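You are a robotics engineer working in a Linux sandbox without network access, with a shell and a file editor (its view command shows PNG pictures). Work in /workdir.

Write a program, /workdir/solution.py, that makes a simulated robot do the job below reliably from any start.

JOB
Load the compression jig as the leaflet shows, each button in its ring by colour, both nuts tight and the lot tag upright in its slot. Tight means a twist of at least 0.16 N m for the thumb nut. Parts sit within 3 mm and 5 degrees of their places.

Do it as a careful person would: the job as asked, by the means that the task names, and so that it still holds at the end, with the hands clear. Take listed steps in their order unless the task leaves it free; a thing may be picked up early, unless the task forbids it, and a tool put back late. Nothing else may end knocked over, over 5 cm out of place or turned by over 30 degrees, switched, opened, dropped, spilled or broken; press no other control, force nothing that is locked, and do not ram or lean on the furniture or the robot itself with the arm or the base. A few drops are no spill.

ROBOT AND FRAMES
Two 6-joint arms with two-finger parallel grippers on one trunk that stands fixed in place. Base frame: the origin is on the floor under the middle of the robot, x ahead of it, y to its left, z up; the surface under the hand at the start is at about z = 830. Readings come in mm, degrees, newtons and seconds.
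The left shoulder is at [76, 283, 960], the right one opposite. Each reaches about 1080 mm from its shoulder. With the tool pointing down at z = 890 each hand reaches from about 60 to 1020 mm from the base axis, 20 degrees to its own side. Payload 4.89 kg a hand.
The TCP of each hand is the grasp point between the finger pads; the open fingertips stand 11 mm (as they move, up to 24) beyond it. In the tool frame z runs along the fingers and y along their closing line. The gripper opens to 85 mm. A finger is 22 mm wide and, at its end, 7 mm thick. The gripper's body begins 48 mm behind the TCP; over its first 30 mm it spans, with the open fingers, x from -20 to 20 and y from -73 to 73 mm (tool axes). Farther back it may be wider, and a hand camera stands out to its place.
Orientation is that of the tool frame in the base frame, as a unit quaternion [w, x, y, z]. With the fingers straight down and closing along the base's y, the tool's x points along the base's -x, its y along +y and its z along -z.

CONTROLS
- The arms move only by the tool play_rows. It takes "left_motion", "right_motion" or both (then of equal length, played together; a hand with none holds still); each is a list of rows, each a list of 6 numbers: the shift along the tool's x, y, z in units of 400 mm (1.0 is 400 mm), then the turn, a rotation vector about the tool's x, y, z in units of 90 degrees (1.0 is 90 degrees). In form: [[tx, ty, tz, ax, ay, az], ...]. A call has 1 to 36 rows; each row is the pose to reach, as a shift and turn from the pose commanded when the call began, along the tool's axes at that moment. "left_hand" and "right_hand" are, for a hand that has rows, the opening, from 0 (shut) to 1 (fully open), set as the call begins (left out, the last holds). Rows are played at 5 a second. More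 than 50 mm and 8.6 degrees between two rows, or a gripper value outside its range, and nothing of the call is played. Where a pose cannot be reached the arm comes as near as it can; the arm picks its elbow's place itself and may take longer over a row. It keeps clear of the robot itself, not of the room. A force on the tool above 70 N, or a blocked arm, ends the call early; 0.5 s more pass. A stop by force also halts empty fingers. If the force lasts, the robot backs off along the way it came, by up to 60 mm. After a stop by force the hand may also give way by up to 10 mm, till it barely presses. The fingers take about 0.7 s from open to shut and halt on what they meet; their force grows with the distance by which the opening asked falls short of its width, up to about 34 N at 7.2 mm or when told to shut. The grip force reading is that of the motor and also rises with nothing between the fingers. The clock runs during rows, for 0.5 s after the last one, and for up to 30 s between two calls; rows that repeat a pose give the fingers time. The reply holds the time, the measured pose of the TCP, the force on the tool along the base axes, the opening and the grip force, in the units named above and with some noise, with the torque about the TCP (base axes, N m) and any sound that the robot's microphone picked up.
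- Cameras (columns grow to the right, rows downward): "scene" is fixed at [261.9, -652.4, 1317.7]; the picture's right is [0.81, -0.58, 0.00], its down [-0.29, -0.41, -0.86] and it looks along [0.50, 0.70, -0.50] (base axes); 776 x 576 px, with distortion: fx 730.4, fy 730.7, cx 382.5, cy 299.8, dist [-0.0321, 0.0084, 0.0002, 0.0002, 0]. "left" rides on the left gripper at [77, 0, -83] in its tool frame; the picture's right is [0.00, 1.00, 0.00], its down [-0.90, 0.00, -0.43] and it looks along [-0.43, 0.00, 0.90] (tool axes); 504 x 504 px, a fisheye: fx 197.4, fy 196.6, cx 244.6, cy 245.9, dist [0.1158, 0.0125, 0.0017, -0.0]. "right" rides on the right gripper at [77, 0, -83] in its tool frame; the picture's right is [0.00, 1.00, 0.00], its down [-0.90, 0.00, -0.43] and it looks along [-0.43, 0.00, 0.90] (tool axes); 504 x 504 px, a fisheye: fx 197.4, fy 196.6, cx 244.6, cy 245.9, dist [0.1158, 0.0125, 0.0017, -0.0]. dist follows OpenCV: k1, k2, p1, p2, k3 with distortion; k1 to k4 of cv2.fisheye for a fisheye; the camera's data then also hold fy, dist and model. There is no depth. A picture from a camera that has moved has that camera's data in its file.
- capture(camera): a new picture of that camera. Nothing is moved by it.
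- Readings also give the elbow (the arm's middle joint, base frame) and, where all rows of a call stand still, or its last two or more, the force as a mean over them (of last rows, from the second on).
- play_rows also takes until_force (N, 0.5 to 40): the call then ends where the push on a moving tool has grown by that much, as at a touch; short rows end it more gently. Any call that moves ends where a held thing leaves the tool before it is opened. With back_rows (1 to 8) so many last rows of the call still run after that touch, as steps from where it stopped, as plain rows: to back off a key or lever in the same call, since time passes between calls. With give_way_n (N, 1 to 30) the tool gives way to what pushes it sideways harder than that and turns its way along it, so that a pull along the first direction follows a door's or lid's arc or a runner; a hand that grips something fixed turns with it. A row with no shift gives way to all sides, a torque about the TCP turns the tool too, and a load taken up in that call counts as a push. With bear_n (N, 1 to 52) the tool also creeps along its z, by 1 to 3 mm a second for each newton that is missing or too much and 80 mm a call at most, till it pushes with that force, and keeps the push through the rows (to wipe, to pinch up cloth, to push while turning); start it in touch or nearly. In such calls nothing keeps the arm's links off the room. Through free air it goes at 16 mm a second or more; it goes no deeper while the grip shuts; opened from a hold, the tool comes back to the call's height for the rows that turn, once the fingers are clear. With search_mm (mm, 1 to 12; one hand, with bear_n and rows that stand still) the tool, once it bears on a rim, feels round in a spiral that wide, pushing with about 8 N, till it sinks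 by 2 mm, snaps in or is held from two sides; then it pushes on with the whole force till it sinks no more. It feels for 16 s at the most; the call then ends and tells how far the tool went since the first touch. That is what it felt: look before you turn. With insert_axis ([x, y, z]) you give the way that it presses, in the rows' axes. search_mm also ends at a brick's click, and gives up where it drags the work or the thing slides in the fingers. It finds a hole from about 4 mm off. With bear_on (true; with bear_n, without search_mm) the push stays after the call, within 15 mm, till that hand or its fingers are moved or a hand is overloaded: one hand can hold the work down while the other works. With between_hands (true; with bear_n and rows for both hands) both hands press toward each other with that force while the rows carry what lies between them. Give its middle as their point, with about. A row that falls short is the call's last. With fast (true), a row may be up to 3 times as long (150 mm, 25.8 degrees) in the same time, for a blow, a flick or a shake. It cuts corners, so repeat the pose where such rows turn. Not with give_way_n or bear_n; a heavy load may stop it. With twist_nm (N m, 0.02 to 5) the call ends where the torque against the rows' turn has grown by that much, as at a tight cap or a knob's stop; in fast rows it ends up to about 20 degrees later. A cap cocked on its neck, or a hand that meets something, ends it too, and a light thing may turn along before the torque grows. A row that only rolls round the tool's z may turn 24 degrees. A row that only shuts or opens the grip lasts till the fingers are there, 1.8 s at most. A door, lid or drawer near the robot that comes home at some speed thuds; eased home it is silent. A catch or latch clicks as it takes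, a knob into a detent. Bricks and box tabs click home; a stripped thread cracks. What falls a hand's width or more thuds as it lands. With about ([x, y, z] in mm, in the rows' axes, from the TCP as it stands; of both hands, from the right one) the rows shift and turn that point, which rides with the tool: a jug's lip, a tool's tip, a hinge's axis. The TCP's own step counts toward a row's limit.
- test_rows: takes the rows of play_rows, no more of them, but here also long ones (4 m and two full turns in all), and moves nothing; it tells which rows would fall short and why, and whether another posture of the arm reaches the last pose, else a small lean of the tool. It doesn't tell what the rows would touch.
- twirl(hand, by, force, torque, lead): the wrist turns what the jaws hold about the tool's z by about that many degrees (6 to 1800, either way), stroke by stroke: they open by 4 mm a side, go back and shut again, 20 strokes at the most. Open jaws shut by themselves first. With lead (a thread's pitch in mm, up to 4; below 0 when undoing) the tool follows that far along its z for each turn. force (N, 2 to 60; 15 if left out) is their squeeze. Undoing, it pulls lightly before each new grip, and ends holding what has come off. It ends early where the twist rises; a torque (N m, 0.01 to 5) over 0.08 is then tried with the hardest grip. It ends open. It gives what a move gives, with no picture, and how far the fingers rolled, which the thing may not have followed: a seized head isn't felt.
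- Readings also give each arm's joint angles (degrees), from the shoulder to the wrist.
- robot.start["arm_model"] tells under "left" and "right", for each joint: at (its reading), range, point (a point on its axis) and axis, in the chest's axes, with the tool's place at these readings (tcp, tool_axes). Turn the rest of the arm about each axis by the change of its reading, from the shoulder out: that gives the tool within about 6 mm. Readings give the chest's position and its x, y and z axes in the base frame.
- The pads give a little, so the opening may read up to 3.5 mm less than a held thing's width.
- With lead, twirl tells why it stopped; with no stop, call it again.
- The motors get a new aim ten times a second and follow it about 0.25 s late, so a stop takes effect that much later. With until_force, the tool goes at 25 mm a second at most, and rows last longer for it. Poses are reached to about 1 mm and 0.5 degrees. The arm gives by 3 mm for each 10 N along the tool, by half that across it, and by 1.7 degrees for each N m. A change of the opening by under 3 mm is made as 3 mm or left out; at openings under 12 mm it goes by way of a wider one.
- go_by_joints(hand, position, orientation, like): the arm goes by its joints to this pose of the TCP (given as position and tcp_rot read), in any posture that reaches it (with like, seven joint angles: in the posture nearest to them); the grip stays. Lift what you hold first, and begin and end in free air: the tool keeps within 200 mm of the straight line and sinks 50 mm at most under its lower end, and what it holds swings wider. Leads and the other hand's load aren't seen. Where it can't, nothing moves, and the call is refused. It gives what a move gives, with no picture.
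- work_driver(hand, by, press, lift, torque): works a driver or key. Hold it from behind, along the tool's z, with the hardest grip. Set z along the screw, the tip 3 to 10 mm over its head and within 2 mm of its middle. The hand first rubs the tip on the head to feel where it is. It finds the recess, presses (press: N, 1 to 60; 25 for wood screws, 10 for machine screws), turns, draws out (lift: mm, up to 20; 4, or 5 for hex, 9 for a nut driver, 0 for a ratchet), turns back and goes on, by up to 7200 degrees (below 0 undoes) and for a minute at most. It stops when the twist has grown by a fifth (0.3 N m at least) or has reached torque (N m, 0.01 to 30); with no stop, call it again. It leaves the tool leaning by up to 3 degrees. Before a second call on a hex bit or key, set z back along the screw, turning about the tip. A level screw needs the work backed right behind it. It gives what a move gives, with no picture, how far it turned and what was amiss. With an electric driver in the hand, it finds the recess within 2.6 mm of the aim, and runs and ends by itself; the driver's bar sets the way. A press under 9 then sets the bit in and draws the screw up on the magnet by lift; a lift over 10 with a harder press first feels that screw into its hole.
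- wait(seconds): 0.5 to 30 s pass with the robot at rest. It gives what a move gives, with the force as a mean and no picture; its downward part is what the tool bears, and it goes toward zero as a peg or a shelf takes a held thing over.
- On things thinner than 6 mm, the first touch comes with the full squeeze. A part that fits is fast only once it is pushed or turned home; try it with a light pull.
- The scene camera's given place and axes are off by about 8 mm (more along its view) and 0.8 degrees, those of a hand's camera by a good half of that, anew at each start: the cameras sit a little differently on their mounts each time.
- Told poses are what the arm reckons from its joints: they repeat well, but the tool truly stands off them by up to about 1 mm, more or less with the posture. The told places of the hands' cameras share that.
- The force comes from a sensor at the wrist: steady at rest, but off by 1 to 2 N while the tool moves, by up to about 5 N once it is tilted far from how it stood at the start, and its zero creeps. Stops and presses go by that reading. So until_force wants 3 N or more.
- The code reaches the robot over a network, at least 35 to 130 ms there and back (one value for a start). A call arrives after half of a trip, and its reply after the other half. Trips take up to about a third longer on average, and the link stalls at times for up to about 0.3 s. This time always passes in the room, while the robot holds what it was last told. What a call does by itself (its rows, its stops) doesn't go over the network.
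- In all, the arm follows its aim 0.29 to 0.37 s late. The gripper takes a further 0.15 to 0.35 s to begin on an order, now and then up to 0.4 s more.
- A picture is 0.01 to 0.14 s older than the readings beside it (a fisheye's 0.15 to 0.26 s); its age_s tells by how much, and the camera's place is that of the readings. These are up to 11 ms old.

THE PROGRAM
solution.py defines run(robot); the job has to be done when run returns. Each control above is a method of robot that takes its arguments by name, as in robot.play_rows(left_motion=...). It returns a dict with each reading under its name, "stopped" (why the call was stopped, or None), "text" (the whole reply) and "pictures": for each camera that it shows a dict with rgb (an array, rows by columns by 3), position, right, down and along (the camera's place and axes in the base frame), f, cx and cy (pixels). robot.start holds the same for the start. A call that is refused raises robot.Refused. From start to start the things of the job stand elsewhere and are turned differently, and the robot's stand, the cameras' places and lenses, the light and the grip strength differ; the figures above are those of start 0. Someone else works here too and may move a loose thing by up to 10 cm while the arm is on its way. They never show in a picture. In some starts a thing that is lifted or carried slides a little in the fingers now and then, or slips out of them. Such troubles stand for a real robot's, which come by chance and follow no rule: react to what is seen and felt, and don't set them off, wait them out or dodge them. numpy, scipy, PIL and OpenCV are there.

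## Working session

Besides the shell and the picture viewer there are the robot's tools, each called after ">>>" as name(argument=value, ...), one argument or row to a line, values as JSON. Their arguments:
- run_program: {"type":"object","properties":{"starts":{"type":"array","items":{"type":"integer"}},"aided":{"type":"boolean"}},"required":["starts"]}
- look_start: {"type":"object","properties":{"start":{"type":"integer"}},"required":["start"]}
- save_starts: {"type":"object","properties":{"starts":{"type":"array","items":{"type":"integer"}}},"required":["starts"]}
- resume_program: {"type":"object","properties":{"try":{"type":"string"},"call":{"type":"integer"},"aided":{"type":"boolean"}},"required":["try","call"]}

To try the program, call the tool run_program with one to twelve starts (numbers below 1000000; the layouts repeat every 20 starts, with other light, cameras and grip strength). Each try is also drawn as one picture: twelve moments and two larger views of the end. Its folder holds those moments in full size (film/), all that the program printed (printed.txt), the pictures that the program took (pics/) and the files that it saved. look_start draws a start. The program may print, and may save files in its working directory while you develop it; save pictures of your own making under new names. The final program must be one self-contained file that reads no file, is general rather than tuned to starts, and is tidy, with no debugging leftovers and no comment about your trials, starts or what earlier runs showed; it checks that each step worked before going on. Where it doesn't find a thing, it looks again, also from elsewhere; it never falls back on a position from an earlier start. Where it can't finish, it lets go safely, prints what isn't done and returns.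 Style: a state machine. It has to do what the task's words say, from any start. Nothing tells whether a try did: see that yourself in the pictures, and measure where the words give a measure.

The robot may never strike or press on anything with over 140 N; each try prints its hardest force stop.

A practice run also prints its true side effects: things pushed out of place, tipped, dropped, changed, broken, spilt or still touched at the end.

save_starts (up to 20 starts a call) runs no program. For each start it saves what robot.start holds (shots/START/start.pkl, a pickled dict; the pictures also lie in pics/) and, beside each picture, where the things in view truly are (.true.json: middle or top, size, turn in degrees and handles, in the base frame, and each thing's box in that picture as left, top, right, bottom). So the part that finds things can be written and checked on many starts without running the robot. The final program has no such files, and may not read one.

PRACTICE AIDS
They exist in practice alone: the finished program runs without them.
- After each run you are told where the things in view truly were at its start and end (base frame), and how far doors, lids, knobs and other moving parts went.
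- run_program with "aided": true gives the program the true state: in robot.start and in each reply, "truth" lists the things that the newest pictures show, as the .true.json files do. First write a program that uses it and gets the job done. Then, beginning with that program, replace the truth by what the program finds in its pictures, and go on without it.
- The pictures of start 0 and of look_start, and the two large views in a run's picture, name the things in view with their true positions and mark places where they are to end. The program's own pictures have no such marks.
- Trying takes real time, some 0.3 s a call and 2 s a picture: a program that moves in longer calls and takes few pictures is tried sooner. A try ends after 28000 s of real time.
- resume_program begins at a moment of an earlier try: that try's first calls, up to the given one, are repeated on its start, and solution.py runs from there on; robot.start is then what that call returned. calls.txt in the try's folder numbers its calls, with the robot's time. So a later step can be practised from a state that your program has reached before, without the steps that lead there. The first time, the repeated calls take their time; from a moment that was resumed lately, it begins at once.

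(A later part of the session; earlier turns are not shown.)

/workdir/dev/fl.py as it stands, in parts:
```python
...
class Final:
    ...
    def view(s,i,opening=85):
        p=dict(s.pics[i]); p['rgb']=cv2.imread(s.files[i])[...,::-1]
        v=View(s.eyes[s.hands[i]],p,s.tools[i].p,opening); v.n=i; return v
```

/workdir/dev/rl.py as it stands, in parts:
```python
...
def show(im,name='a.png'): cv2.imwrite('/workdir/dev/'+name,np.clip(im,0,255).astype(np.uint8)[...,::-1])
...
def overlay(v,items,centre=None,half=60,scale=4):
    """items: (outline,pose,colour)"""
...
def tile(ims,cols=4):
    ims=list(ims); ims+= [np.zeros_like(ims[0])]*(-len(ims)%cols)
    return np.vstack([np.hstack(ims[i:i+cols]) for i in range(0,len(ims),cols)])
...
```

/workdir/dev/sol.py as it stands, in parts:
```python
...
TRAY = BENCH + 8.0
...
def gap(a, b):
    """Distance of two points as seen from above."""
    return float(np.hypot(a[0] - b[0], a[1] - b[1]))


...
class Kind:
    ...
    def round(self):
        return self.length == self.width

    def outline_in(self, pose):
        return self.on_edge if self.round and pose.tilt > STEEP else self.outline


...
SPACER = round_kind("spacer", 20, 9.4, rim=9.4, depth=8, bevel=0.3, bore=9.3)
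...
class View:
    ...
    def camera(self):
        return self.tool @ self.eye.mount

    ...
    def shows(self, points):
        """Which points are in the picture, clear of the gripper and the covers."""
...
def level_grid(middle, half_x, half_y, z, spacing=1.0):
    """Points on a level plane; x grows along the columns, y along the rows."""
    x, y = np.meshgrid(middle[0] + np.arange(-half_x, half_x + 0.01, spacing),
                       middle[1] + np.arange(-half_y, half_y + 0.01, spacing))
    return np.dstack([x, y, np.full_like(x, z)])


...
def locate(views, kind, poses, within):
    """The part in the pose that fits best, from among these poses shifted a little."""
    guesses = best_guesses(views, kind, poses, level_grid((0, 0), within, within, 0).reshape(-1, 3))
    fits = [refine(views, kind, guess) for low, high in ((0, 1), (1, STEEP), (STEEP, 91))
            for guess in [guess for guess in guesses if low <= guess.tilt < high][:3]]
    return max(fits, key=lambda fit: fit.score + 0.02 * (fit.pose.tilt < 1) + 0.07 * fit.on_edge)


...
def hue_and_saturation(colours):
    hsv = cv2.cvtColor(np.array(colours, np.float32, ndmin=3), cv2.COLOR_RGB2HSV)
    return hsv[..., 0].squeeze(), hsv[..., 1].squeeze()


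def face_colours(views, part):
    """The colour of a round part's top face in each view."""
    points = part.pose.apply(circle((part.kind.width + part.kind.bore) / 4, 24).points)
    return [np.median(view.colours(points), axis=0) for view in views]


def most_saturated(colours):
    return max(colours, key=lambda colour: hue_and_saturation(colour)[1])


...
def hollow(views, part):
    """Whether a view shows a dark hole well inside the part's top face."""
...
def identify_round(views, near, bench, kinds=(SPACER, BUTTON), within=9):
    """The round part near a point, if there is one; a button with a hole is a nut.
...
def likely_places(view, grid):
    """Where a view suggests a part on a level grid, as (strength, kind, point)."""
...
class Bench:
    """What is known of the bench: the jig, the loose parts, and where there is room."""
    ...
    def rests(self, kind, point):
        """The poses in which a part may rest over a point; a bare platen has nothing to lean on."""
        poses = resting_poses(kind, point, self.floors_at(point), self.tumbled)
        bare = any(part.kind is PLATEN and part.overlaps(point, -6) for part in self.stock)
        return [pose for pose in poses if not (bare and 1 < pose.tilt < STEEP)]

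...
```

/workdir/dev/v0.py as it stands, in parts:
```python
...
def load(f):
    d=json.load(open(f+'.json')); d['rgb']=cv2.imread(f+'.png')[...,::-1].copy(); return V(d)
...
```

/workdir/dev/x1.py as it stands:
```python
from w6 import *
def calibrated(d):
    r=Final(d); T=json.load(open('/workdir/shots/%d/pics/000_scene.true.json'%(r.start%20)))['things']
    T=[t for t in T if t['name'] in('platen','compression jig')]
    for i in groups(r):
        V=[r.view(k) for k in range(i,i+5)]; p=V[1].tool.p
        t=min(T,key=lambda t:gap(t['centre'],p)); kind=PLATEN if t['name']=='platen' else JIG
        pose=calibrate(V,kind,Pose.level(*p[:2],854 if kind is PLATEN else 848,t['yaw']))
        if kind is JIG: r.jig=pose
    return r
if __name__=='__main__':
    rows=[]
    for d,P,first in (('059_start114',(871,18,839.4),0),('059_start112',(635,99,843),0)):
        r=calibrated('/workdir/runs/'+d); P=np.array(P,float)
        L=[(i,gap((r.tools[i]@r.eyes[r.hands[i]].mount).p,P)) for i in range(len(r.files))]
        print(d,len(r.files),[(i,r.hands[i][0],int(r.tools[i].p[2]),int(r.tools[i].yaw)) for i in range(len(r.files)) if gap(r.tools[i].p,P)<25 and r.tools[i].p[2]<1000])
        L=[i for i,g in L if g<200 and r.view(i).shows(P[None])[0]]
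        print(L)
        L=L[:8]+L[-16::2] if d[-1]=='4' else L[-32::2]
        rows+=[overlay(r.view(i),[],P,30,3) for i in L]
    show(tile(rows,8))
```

```bash
cd /workdir; md5sum solution.py; cat dev/mkres.py; ls runs/080_start147/pics | tail -4; cat runs/080_start147/pics/$(ls runs/080_start147/pics | grep json | tail -1) | head -c 600; grep -n twirl runs/080_start147/calls.txt | tail -3; grep -c capture runs/080_start147/calls.txt
```

```text
1e85ab5afaa1815573b59294a115c838  solution.py
"""mkres.py RUN: writes log.pkl (eyes, jig, survey views) for a run of the final build, so that res.py can resume it"""
from x1 import *
d='/workdir/runs/'+sys.argv[1]; r=calibrated(d); n=groups(r)[0]
i=[i for i in groups(r)][-1]; r.jig=face_slot([r.view(k) for k in range(i,i+5)],r.jig)
log=[dict(hand=r.hands[i],pic=r.pics[i],p=r.tools[i].p,opening=85,state='survey' if i<n else '') for i in range(len(r.files))]
pickle.dump(dict(log=log,eyes={h:[(m.p,m.R) for m in(e.told_mount,e.mount)] for h,e in r.eyes.items()},jig=(r.jig.p,r.jig.R)),open(d+'/log.pkl','wb'))
print(r.jig.p,r.jig.yaw)
992_right.json
992_right.png
998_right.json
998_right.png
{"position": [768.3, -194.6, 1049.4], "right": [-0.3425, 0.9395, -0.0009], "down": [0.8466, 0.3091, 0.4332], "along": [0.4072, 0.1476, -0.9013], "f": 197.4, "cx": 244.6, "cy": 245.9, "fy": 196.6, "dist": [0.1158, 0.0125, 0.0017, -0.0], "model": "fisheye", "age_s": 0.174}666:666 1893.5 s twirl
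668:668 1951.2 s twirl
670:670 2003.8 s twirl
342
```

```bash
cd /workdir; cat > dev/z3.py <<'E'
"""end views: last capture of each run, and the last views before each platen is fetched"""
import cv2,glob,os,sys,json,numpy as np
tiles=[]
for d in [d for a in sys.argv[1:] for d in sorted(glob.glob('/workdir/runs/%s*'%a))]:
    fs=sorted([f for f in glob.glob(d+'/pics/*.png') if not os.path.basename(f).startswith('000_')],key=lambda f:int(os.path.basename(f).split('_')[0]))
    ims=[cv2.imread(f) for f in fs[-3:]]
    im=np.hstack([i[80:380,90:410] for i in (ims[0],ims[2])])
    cv2.putText(im,d[-3:],(4,22),0,0.8,(255,0,255),2); tiles.append(im)
tiles+=[np.zeros_like(tiles[0])]*(-len(tiles)%3)
cv2.imwrite('/workdir/dev/a.png',np.vstack([np.hstack(tiles[i:i+3]) for i in range(0,len(tiles),3)]))
E
python dev/z3.py 079 080
```

```text
(no output)
```

View /workdir/dev/a.png

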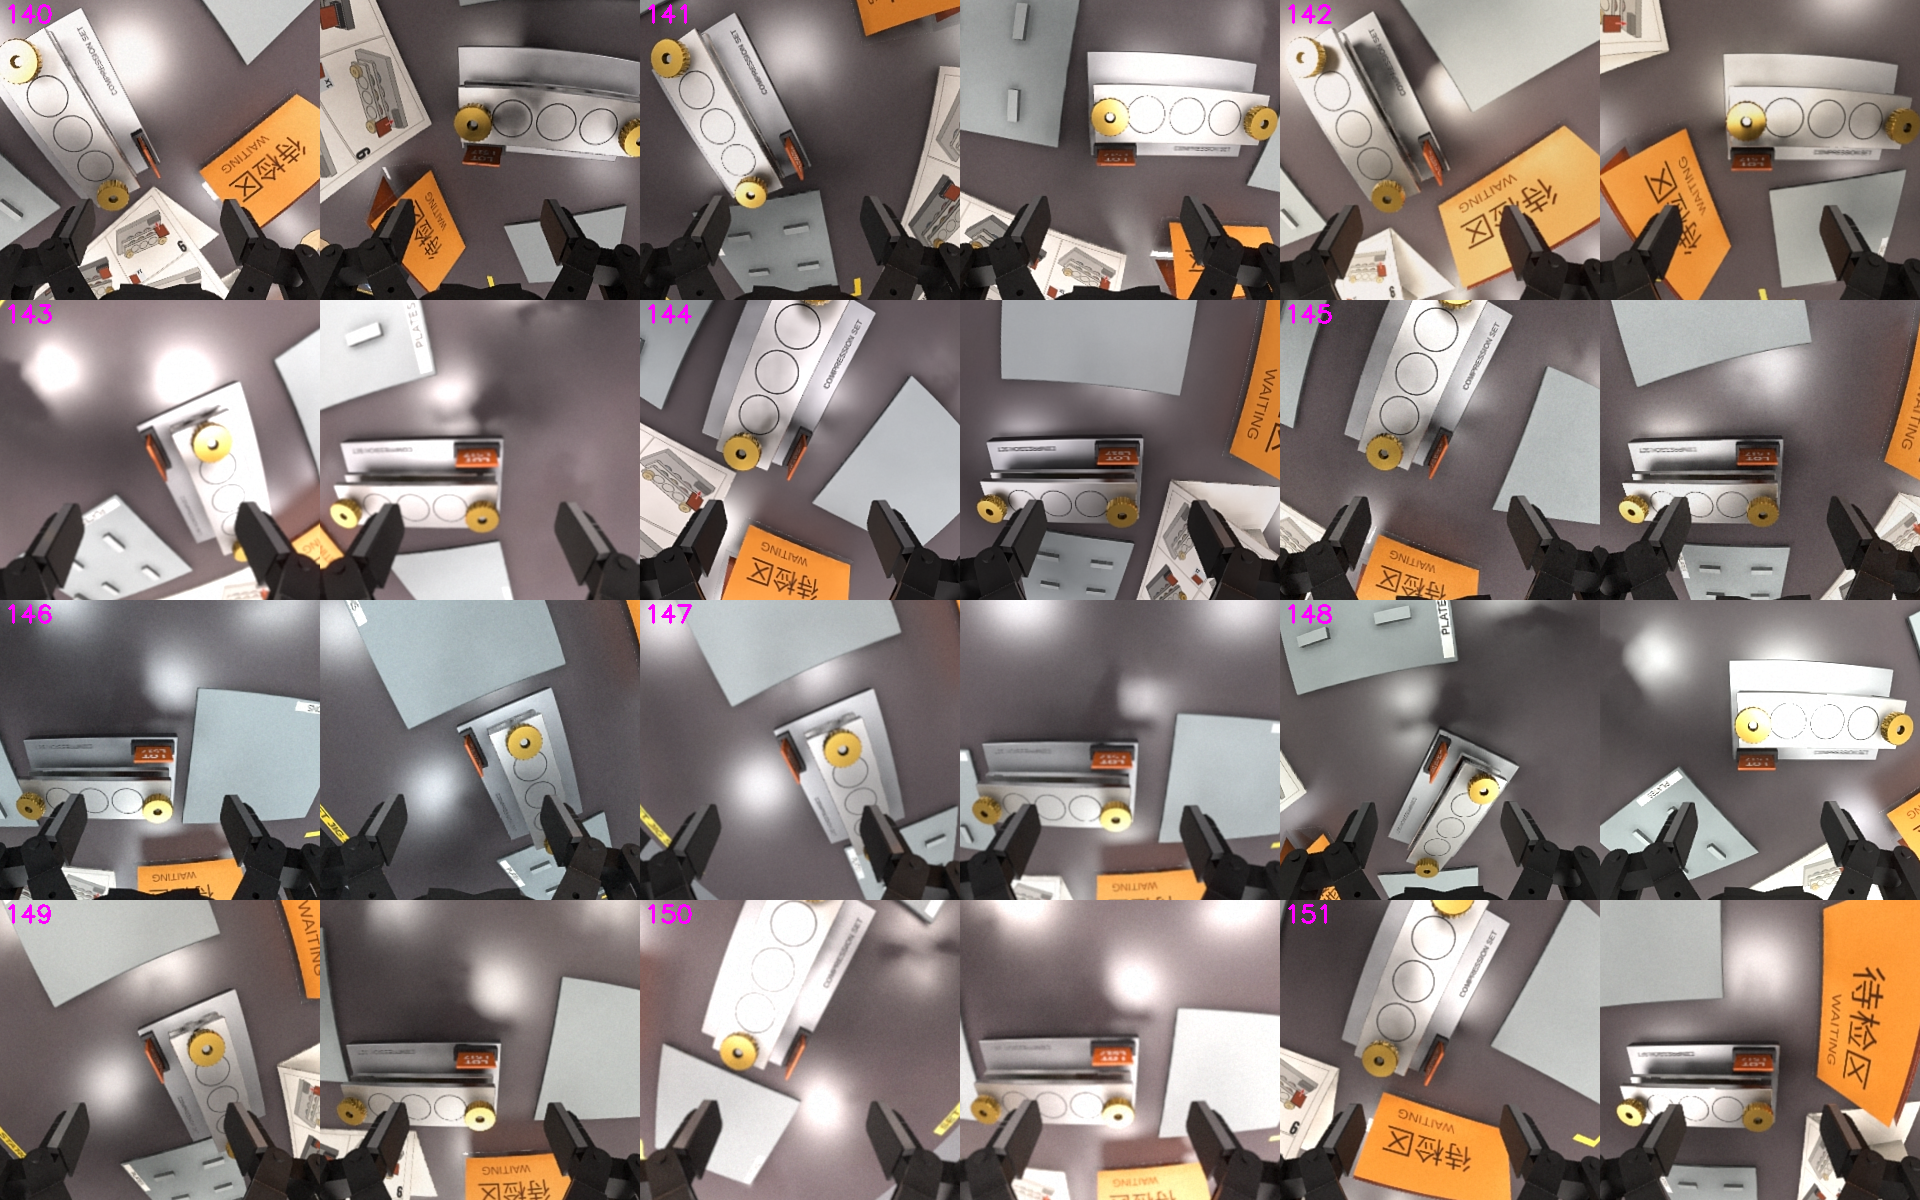

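View /workdir/runs/080_start147/film.png

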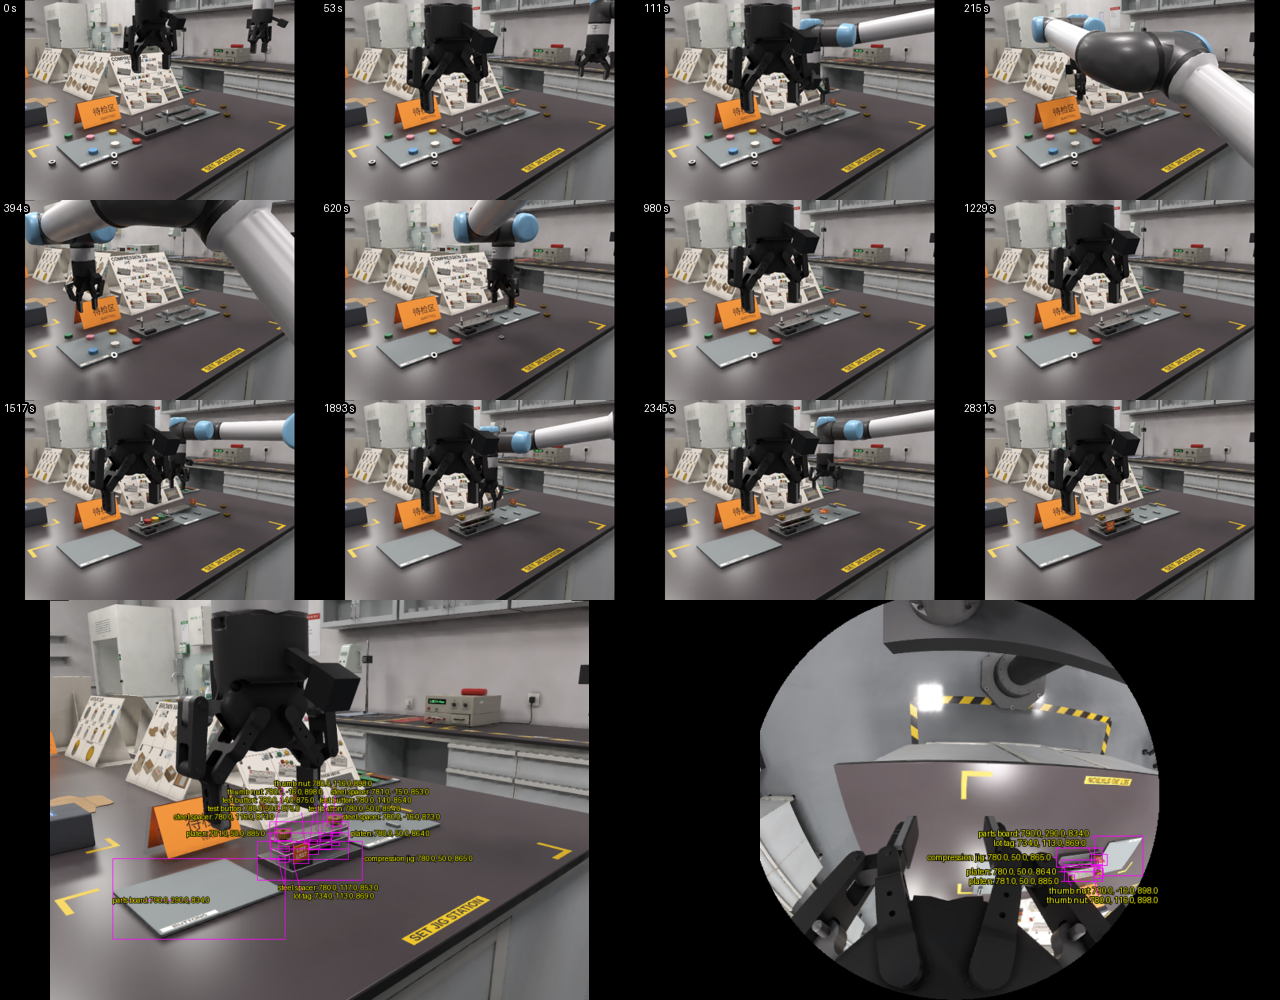

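```bash
cd /workdir; cat > dev/z4.py <<'E'
"""for each run, the last picture taken over the jig with three buttons showing on each floor"""
import cv2,glob,os,sys,json,numpy as np
J={140:(764,113),141:(710,-13),142:(828,187),143:(715,61),144:(628,16),145:(548,27),146:(780,100),147:(780,50),148:(708,97),149:(728,83),150:(780,100),151:(626,73)}
tiles=[]
for d in [d for a in sys.argv[1:] for d in sorted(glob.glob('/workdir/runs/%s*'%a))]:
    n=int(d[-3:])
    fs=sorted([f for f in glob.glob(d+'/pics/*.png') if not os.path.basename(f).startswith('000_')],key=lambda f:int(os.path.basename(f).split('_')[0]))
    over=[]
    for i,f in enumerate(fs):
        c=json.load(open(f[:-3]+'json')); r,dn,al=(np.array(c[k]) for k in('right','down','along'))
        x=-0.9*dn-0.43*al; z=-0.43*dn+0.9*al; tcp=np.array(c['position'])-77*x+83*z
        over.append(np.hypot(*(tcp[:2]-J[n]))<7 and abs(tcp[2]-966)<6)
    pairs=[i for i in range(1,len(fs)) if over[i] and over[i-1] and i>28]
    # checks over the jig's middle: 3 buttons, platen, 3 buttons, platen
    print(n,len(pairs),pairs)
    pick=(pairs[2],pairs[6]) if len(pairs)==8 else (pairs[2],pairs[-2])
    im=np.hstack([cv2.imread(fs[i])[60:360,90:410] for i in pick]); cv2.putText(im,str(n),(4,22),0,0.8,(255,0,255),2); tiles.append(im)
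cv2.imwrite('/workdir/dev/a.png',np.vstack([np.hstack(tiles[i:i+3]) for i in range(0,len(tiles),3)]))
E
python dev/z4.py 079 080
python - <<'E'
import glob,os,json,numpy as np
d='/workdir/runs/080_start147'
fs=sorted([f for f in glob.glob(d+'/pics/*.json') if not os.path.basename(f).startswith('000_')],key=lambda f:int(os.path.basename(f).split('_')[0]))
last=None;out=[]
for i,f in enumerate(fs):
    c=json.load(open(f)); dn,al=(np.array(c[k]) for k in('down','along'))
    tcp=np.array(c['position'])-77*(-0.9*dn-0.43*al)+83*(-0.43*dn+0.9*al)
    if last is None or np.linalg.norm(tcp-last)>12: out.append('%d%s(%d,%d,%d)'%(i,os.path.basename(f).split('_')[1][0],*tcp))
    last=tcp
print(' '.join(out))
E
```

```text
140 8 [44, 56, 61, 66, 81, 86, 91, 103]
141 8 [36, 41, 50, 55, 72, 77, 86, 91]
142 10 [30, 31, 44, 49, 54, 59, 70, 75, 80, 85]
143 8 [40, 45, 50, 55, 66, 71, 76, 83]
144 8 [40, 45, 57, 62, 75, 80, 89, 94]
145 8 [47, 52, 57, 62, 73, 78, 83, 88]
146 10 [30, 31, 44, 49, 58, 63, 74, 79, 88, 93]
147 10 [30, 31, 58, 63, 68, 73, 210, 215, 220, 225]
148 8 [40, 45, 50, 55, 73, 78, 83, 88]
149 8 [43, 48, 53, 58, 69, 74, 79, 84]
150 10 [30, 31, 44, 49, 58, 63, 80, 89, 94, 99]
151 8 [36, 41, 46, 51, 62, 74, 79, 84]
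0l(500,469,1040) 1l(499,309,1040) 2l(500,149,1039) 3l(500,-9,1040) 4l(690,-11,1040) 5l(690,149,1040) 6l(689,309,1041) 7l(691,469,1041) 8l(773,469,1040) 9l(774,310,1041) 10l(773,149,1041) 11l(773,-10,1040) 12r(501,-469,1041) 13r(500,-310,1041) 14r(502,-150,1040) 15r(500,9,1041) 16r(691,9,1041) 17r(690,-150,1041) 18r(691,-309,1040) 19r(690,-470,1040) 20r(866,-471,1040) 21r(866,-310,1041) 22r(866,-150,1041) 23r(858,4,1040) 24r(780,52,967) 27r(738,91,1007) 28r(738,11,947) 29l(779,52,966) 32l(738,90,1006) 33l(738,10,946) 34l(780,449,966) 36l(781,116,944) 37l(891,126,966) 39l(831,115,1011) 40l(921,118,1010) 43l(830,135,1010) 44l(890,124,966) 46l(829,114,1010) 47l(919,117,1010) 50l(829,134,1011) 51l(653,314,966) 53l(779,-16,941) 54l(854,289,967) 56l(780,85,942) 57l(780,49,967) 59l(745,254,966) 61l(781,49,943) 62l(780,50,966) 64l(748,332,966) 66l(780,13,943) 67l(780,50,966) 69r(783,-163,966) 71r(750,51,932) 72r(780,50,967) 74l(902,36,966) 76l(652,37,967) 78l(781,116,942) 79l(500,484,1040) 80l(500,324,1041) 81l(499,164,1041) 82l(500,4,1040) 83l(690,4,1040) 84l(690,164,1040) 85l(690,324,1040) 86l(689,484,1040) 87l(771,484,1040) 88l(770,324,1041) 89l(770,164,1040) 90l(771,4,1040) 91r(501,-484,1042) 92r(500,-325,1040) 93r(500,-164,1040) 94r(500,-5,1041) 95r(691,-5,1040) 96r(689,-164,1042) 97r(691,-325,1040) 98r(691,-484,1041) 99r(863,-485,1040) 100r(863,-325,1040) 101r(863,-165,1040) 102r(855,-8,1042) 103l(501,539,1041) 104l(500,379,1040) 105l(501,219,1040) 106l(499,59,1040) 107l(690,59,1040) 108l(690,218,1040) 109l(690,380,1040) 110l(689,539,1040) 111l(770,539,1041) 112l(770,379,1040) 113l(770,219,1040) 114l(771,60,1040) 115r(500,-540,1041) 116r(500,-380,1040) 117r(501,-219,1040) 118r(501,-59,1040) 119r(691,-59,1039) 120r(691,-219,1040) 121r(691,-380,1041) 122r(690,-539,1041) 123r(862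,-539,1041) 124r(863,-380,1041) 125r(862,-220,1040) 126r(858,-61,1040) 127l(500,434,1041) 128l(500,275,1040) 129l(500,114,1040) 130l(501,-45,1041) 131l(690,-44,1039) 132l(690,114,1040) 133l(691,274,1041) 134l(690,434,1040) 135l(771,434,1040) 136l(769,274,1039) 137l(771,114,1040) 138l(770,-44,1040) 139r(501,-434,1040) 140r(500,-275,1041) 141r(500,-115,1041) 142r(501,45,1040) 143r(690,45,1041) 144r(691,-114,1041) 145r(691,-274,1041) 146r(690,-435,1040) 147r(862,-435,1041) 148r(863,-275,1041) 149r(861,-115,1040) 150r(851,38,1042) 151l(500,488,1040) 152l(499,329,1041) 153l(499,169,1040) 154l(500,9,1041) 155l(690,11,1040) 156l(689,169,1040) 157l(690,329,1040) 158l(690,489,1040) 159l(771,490,1040) 160l(771,329,1040) 161l(770,169,1040) 162l(771,9,1040) 163r(501,-490,1041) 164r(500,-329,1040) 165r(500,-170,1040) 166r(500,-9,1041) 167r(691,-9,1041) 168r(690,-169,1040) 169r(690,-329,1041) 170r(691,-490,1041) 171r(863,-490,1040) 172r(863,-329,1041) 173r(863,-170,1041) 174r(857,-13,1040) 175l(500,544,1039) 176l(500,384,1040) 177l(501,224,1040) 178l(500,64,1040) 179l(691,65,1041) 180l(690,223,1040) 181l(690,384,1040) 182l(690,545,1040) 183l(770,543,1041) 184l(770,384,1040) 185l(770,224,1040) 186l(769,64,1040) 187r(501,-544,1040) 188r(500,-385,1040) 189r(501,-224,1040) 190r(501,-65,1041) 191r(691,-65,1041) 192r(690,-224,1041) 193r(690,-385,1041) 194r(690,-544,1040) 195r(863,-545,1041) 196r(864,-385,1041) 197r(862,-224,1041) 198r(859,-66,1040) 199l(690,295,965) 203l(616,225,966) 205l(781,-16,945) 206l(718,186,967) 208l(781,85,942) 209l(781,49,966) 211l(845,203,967) 213l(781,52,942) 214l(780,49,966) 216l(938,336,966) 218l(781,14,943) 219l(780,49,966) 221r(872,-165,966) 223r(750,49,931) 224r(781,49,967) 226r(770,-403,969) 228l(633,-215,966) 230l(781,114,947) 231l(780,115,967) 233r(681,-296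,966) 235r(781,-15,945) 236r(781,-15,967) 238r(879,-290,966) 240r(767,-154,1011) 241r(866,-154,1010) 244r(766,-133,1011) 245r(846,-202,967) 249r(823,-182,967) 257r(758,-186,1010) 258r(858,-186,1011) 261r(758,-166,1011) 262r(838,-196,966) 266r(860,-174,967) 274r(807,-178,1010) 275r(904,-179,1011) 278r(807,-158,1010) 279r(848,-187,966) 283r(826,-166,966) 287r(942,54,967) 291l(839,57,1010) 292l(926,62,1010) 295l(840,77,1010) 296r(846,-188,966) 298r(866,-165,966) 302r(806,-174,1010) 303r(903,-175,1011) 306r(806,-154,1010) 307r(940,54,967) 311r(846,-185,967) 315r(824,-164,966) 319r(764,-174,1011) 320r(863,-174,1010) 323r(763,-153,1010) 324r(843,-183,966) 330r(863,-204,967) 332r(855,-194,966) 336r(840,-168,966) 338l(735,111,967)
```

View /workdir/dev/a.png

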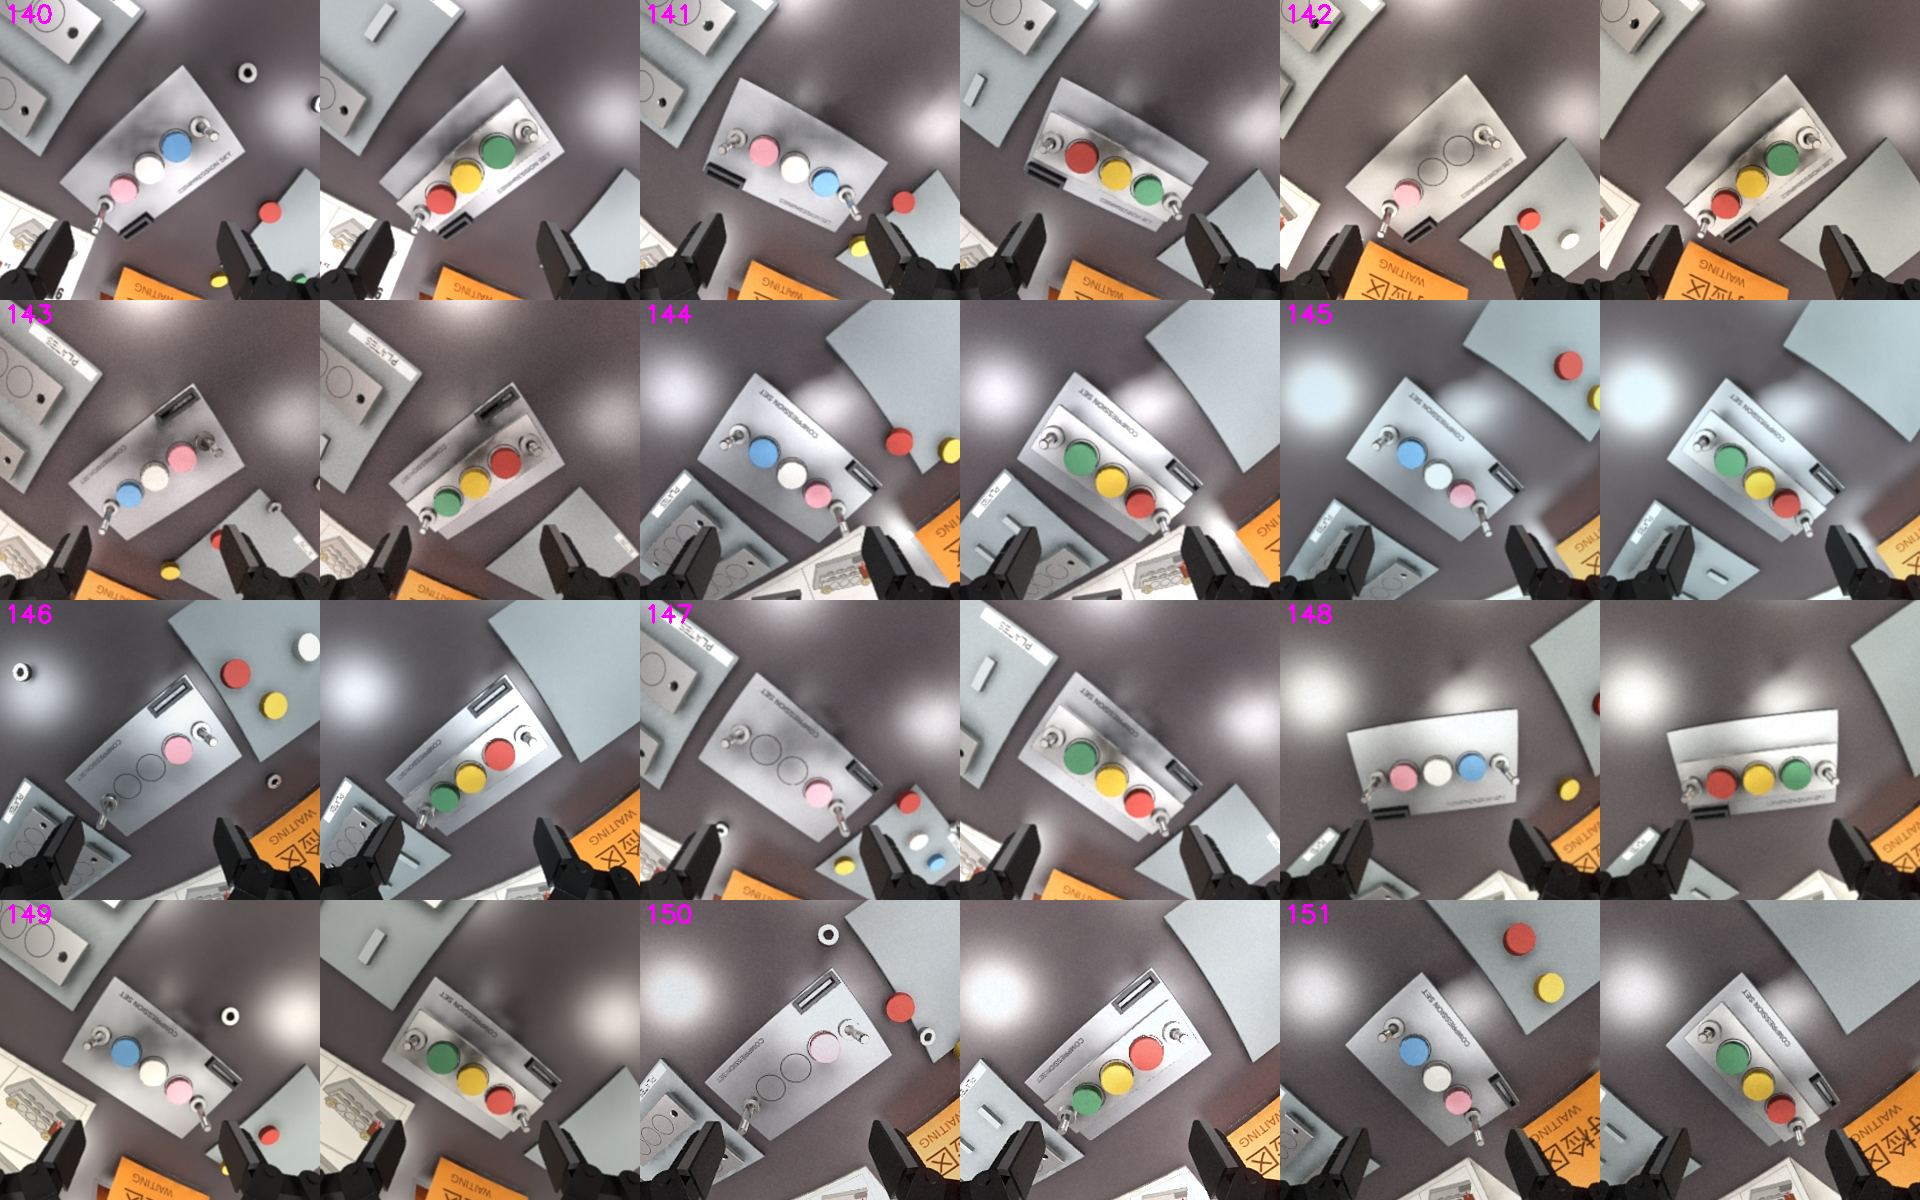

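```bash
cd /workdir; sed -i 's/pick=(pairs\[2\],pairs\[6\]) if len(pairs)==8 else (pairs\[2\],pairs\[-2\])/pick=(pairs[-6],pairs[-2])/' dev/z4.py; sed -i 's/^cv2.imwrite/tiles+=[np.zeros_like(tiles[0])]*(-len(tiles)%3)\ncv2.imwrite/' dev/z4.py; python dev/z4.py 079_start142 080_start146 080_start147 080_start150; cp dev/a.png dev/m0.png; cat dev/x1.py; cat dev/u2.py
```

```text
142 10 [30, 31, 44, 49, 54, 59, 70, 75, 80, 85]
146 10 [30, 31, 44, 49, 58, 63, 74, 79, 88, 93]
147 10 [30, 31, 58, 63, 68, 73, 210, 215, 220, 225]
150 10 [30, 31, 44, 49, 58, 63, 80, 89, 94, 99]
from w6 import *
def calibrated(d):
    r=Final(d); T=json.load(open('/workdir/shots/%d/pics/000_scene.true.json'%(r.start%20)))['things']
    T=[t for t in T if t['name'] in('platen','compression jig')]
    for i in groups(r):
        V=[r.view(k) for k in range(i,i+5)]; p=V[1].tool.p
        t=min(T,key=lambda t:gap(t['centre'],p)); kind=PLATEN if t['name']=='platen' else JIG
        pose=calibrate(V,kind,Pose.level(*p[:2],854 if kind is PLATEN else 848,t['yaw']))
        if kind is JIG: r.jig=pose
    return r
if __name__=='__main__':
    rows=[]
    for d,P,first in (('059_start114',(871,18,839.4),0),('059_start112',(635,99,843),0)):
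        r=calibrated('/workdir/runs/'+d); P=np.array(P,float)
        L=[(i,gap((r.tools[i]@r.eyes[r.hands[i]].mount).p,P)) for i in range(len(r.files))]
        print(d,len(r.files),[(i,r.hands[i][0],int(r.tools[i].p[2]),int(r.tools[i].yaw)) for i in range(len(r.files)) if gap(r.tools[i].p,P)<25 and r.tools[i].p[2]<1000])
        L=[i for i,g in L if g<200 and r.view(i).shows(P[None])[0]]
        print(L)
        L=L[:8]+L[-16::2] if d[-1]=='4' else L[-32::2]
        rows+=[overlay(r.view(i),[],P,30,3) for i in L]
    show(tile(rows,8))
# survey precision / recall
from rl import *
KN={'steel spacer':'spacer','test button':'button','thumb nut':'thumb nut','lot tag':'lot tag','platen':'platen'}
def evaluate(name,views,jig,T):
    b=Bench(); b.jig=jig; b.tumbled=bool(os.environ.get("TUM")); t0=time.process_time()
    b.stock=[Sighting(PLATEN,Pose.level(*t['centre'][:2],854,t['yaw']),1) for t in T if t['name']=='platen']
    found=loose_parts(views,b)
    used=set(); out=[]; sc=[]
    for t in T:
        if t['name'] in('platen','compression jig'): continue
        m=[f for f in found if gap(f.middle,t['centre'])<8]
        if not m: out.append('MISS %s %s t%d'%(t['name'],t['centre'],t['tilt'])); continue
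        used.add(m[0]); sc.append((round(m[0].score,2),m[0].kind.name[:3],t['tilt']))
        if m[0].kind.name!=KN[t['name']] or abs(m[0].pose.tilt-t['tilt'])>12: out.append('WRONG %s t%d as %s'%(t['name'],t['tilt'],F(m[0])))
    out+=['FP '+F(f) for f in found if f not in used]
    print(name,'cpu %.0f'%(time.process_time()-t0),'low',[(float(a),b,c) for a,b,c in sorted(sc)[:3]],''.join(sorted(f.colour[0] for f in found if f.colour and f in used))); 
    for o in out: print("    ",o)
    sys.stdout.flush()
def truth(r):
    T={}
    for e in r.log:
        if e['state']=='survey':
            for t in e['truth'] or []: T[(t['name'],tuple(t['centre']))]=t
    return list(T.values()) or r.truth0()
def one(d):
    r=Run(d); V=[r.view(i) for i,e in enumerate(r.log) if e['state']=='survey']
    evaluate(d[-11:],[v for v in V if v.tool.p[2]>1030],r.jig,truth(r))
if __name__=='__main__':
    from multiprocessing import Pool
    cv2.setNumThreads(1)
    ds=[d for a in sys.argv[1:] for d in sorted(glob.glob('/workdir/runs/%s*'%a))]
    with Pool(2) as P: P.map(one,ds,1)
```

View /workdir/dev/m0.png

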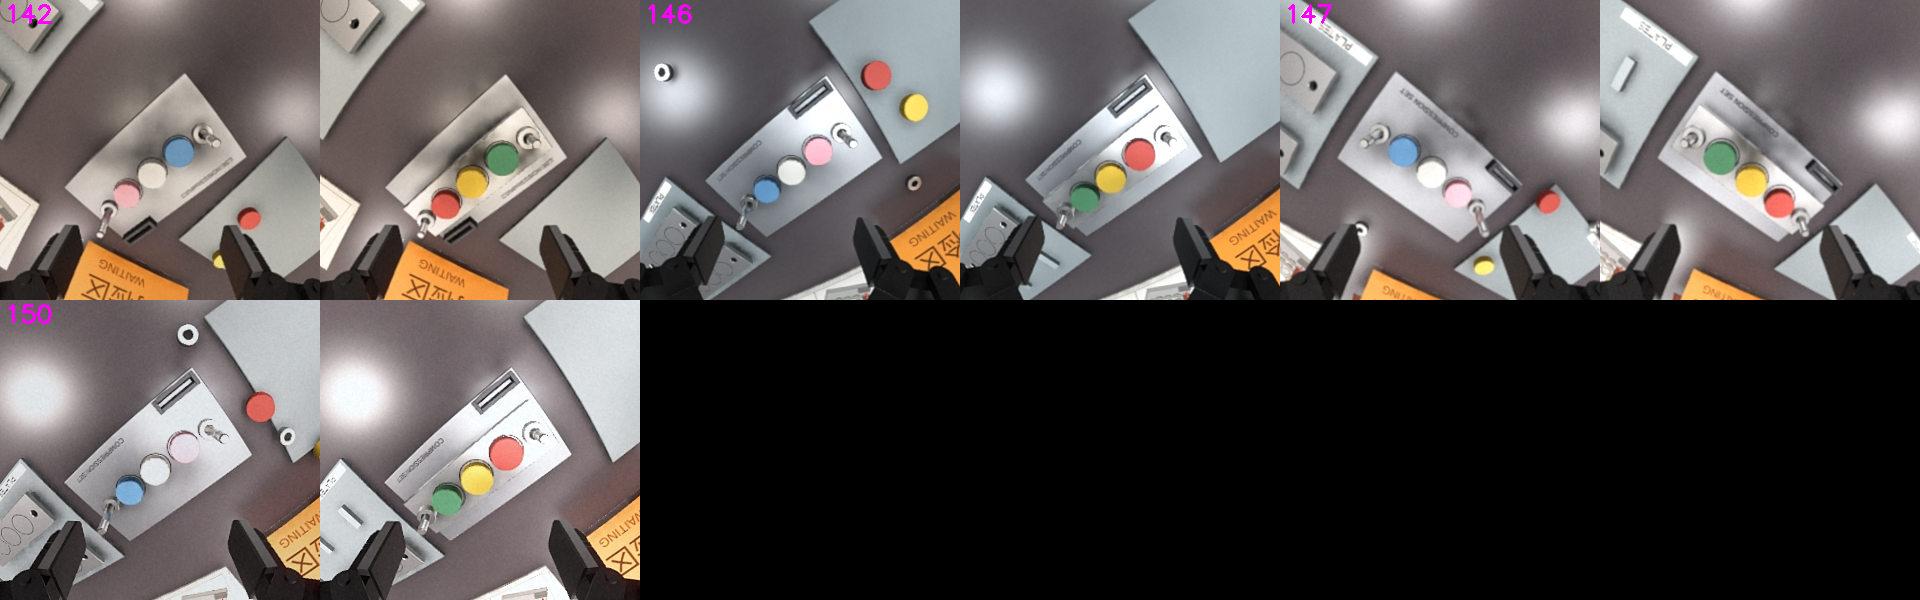

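```bash
cd /workdir/dev; cat > z5.py <<'E'
from x1 import *
r=calibrated('/workdir/runs/080_start147'); P=np.array([690,295,840.])
T=json.load(open('/workdir/shots/7/pics/000_scene.true.json'))['things']; print([t for t in T if gap(t['centre'],P)<5])
b=Bench(); b.jig=r.jig
ims=[]
for a in (0,79,103,127,151,175):
    b.tumbled=a>0
    V=[r.view(i) for i in range(a,a+12)]
    pl=[]
    for v in V:
        if gap(v.camera.p,P)<300:
            pl+=[(round(float(s),2),k.name[0],v.n,int(gap(p,P))) for s,k,p in likely_places(v,level_grid(v.camera.p,270,270,TRAY+5)) if gap(p,P)<14]
    showing=[v for v in V if v.shows(level_grid(P,14,14,P[2],14)).all()]
    showing.sort(key=lambda v:gap(v.camera.p,P))
    allv=[(v.n,int(gap(v.camera.p,P))) for v in showing]
    showing=showing[:2]+[v for v in showing[2:3] if gap(v.camera.p,P)<220]
    f=locate(showing,SPACER,b.rests(SPACER,P),9)
    print(a,pl,allv); print('   ',F(f),'hollow',hollow(showing,f),'sat',hue_and_saturation(most_saturated(face_colours(showing,f)))[1],'->',F(identify_round(showing,P,b,(SPACER,))))
    ims+=[overlay(v,[(SPACER.outline_in(f.pose),f.pose,(0,255,0))],P,22,5) for v in showing]+[np.zeros((220,220,3),np.uint8)]*(3-len(showing))
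V=[r.view(i) for i in range(199,203)]; f=identify_round(V,P,b,within=12); print(F(f))
ims+=[overlay(v,[(SPACER.outline,f.pose,(0,255,0))],P,22,5) for v in V]
show(tile(ims,6))
E
python z5.py
```

```text
[{'name': 'steel spacer', 'centre': [690.0, 295.0, 840.0], 'size': [20.0, 20.0, 9.0], 'yaw': -90.0, 'tilt': 43, 'foot_top_z': [829.0, 850.0], 'box': [240, 455, 260, 475]}]
0 [(0.57, 's', 1, 4), (0.56, 's', 2, 3), (0.33, 'b', 2, 3), (0.36, 's', 5, 2), (0.33, 's', 8, 11), (0.4, 's', 9, 2), (0.33, 's', 10, 8)] [(5, 70), (6, 89), (10, 111), (9, 125), (2, 200), (1, 207), (7, 248), (8, 263)]
    spacer  [696.4 294.9 838.5] tilt 25 yaw 4.2 s 0.21 hollow False sat 0.012936019 -> None
79 [(0.53, 's', 80, 4), (0.57, 's', 81, 3), (0.46, 's', 84, 1), (0.33, 's', 85, 2), (0.43, 's', 88, 2)] [(84, 55), (89, 99), (85, 104), (88, 133), (81, 195), (80, 214), (86, 263), (87, 277)]
    spacer  [696.5 294.2 837.9] tilt 17 yaw -0.3 s 0.23 hollow False sat 0.038184438 -> None
103 [(0.52, 's', 104, 4), (0.6, 's', 105, 3), (0.57, 's', 106, 4), (0.39, 'b', 106, 3), (0.32, 'b', 107, 4), (0.52, 's', 108, 1), (0.41, 's', 109, 2), (0.44, 's', 112, 3), (0.36, 'b', 112, 7), (0.37, 's', 114, 1)] [(108, 3), (113, 83), (109, 159), (107, 160), (112, 179), (114, 180), (105, 185), (104, 245), (106, 247)]
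    spacer  [687.7 294.8 840.1] tilt 90 yaw 4.2 s 0.17 hollow False sat 0.06183807 -> None
127 [(0.55, 's', 128, 3), (0.56, 's', 129, 3), (0.35, 'b', 129, 3), (0.34, 'b', 132, 4), (0.42, 's', 133, 1)] [(133, 54), (136, 98), (132, 105), (137, 135), (128, 194), (134, 214), (129, 214), (135, 230)]
    spacer  [697.8 296.5 839.8] tilt 90 yaw 157.6 s 0.20 hollow False sat 0.050264996 -> None
151 [(0.53, 's', 152, 3), (0.6, 's', 153, 3), (0.48, 's', 156, 1), (0.4, 's', 160, 2)] [(156, 51), (161, 97), (157, 109), (160, 137), (153, 194), (152, 218), (158, 269), (159, 282)]
    spacer  [687.8 294.2 840.1] tilt 90 yaw 1.5 s 0.15 hollow False sat 0.06135384 -> None
175 [(0.5, 's', 176, 4), (0.56, 's', 177, 3), (0.57, 's', 178, 3), (0.37, 'b', 178, 5), (0.33, 'b', 179, 4), (0.53, 's', 180, 0), (0.33, 's', 181, 2), (0.35, 's', 184, 3), (0.33, 's', 186, 0)] [(180, 4), (185, 82), (179, 155), (181, 163), (186, 176), (184, 184), (177, 185), (178, 243), (176, 248)]
    spacer  [691.6 295.1 838.8] tilt 37 yaw -0.1 s 0.34 hollow True sat 0.05061806 -> spacer  [691.6 295.1 838.8] tilt 37 yaw -0.1 s 0.34
spacer  [691.2 294.7 838.4] tilt 36 yaw -0.2 s 0.52
```

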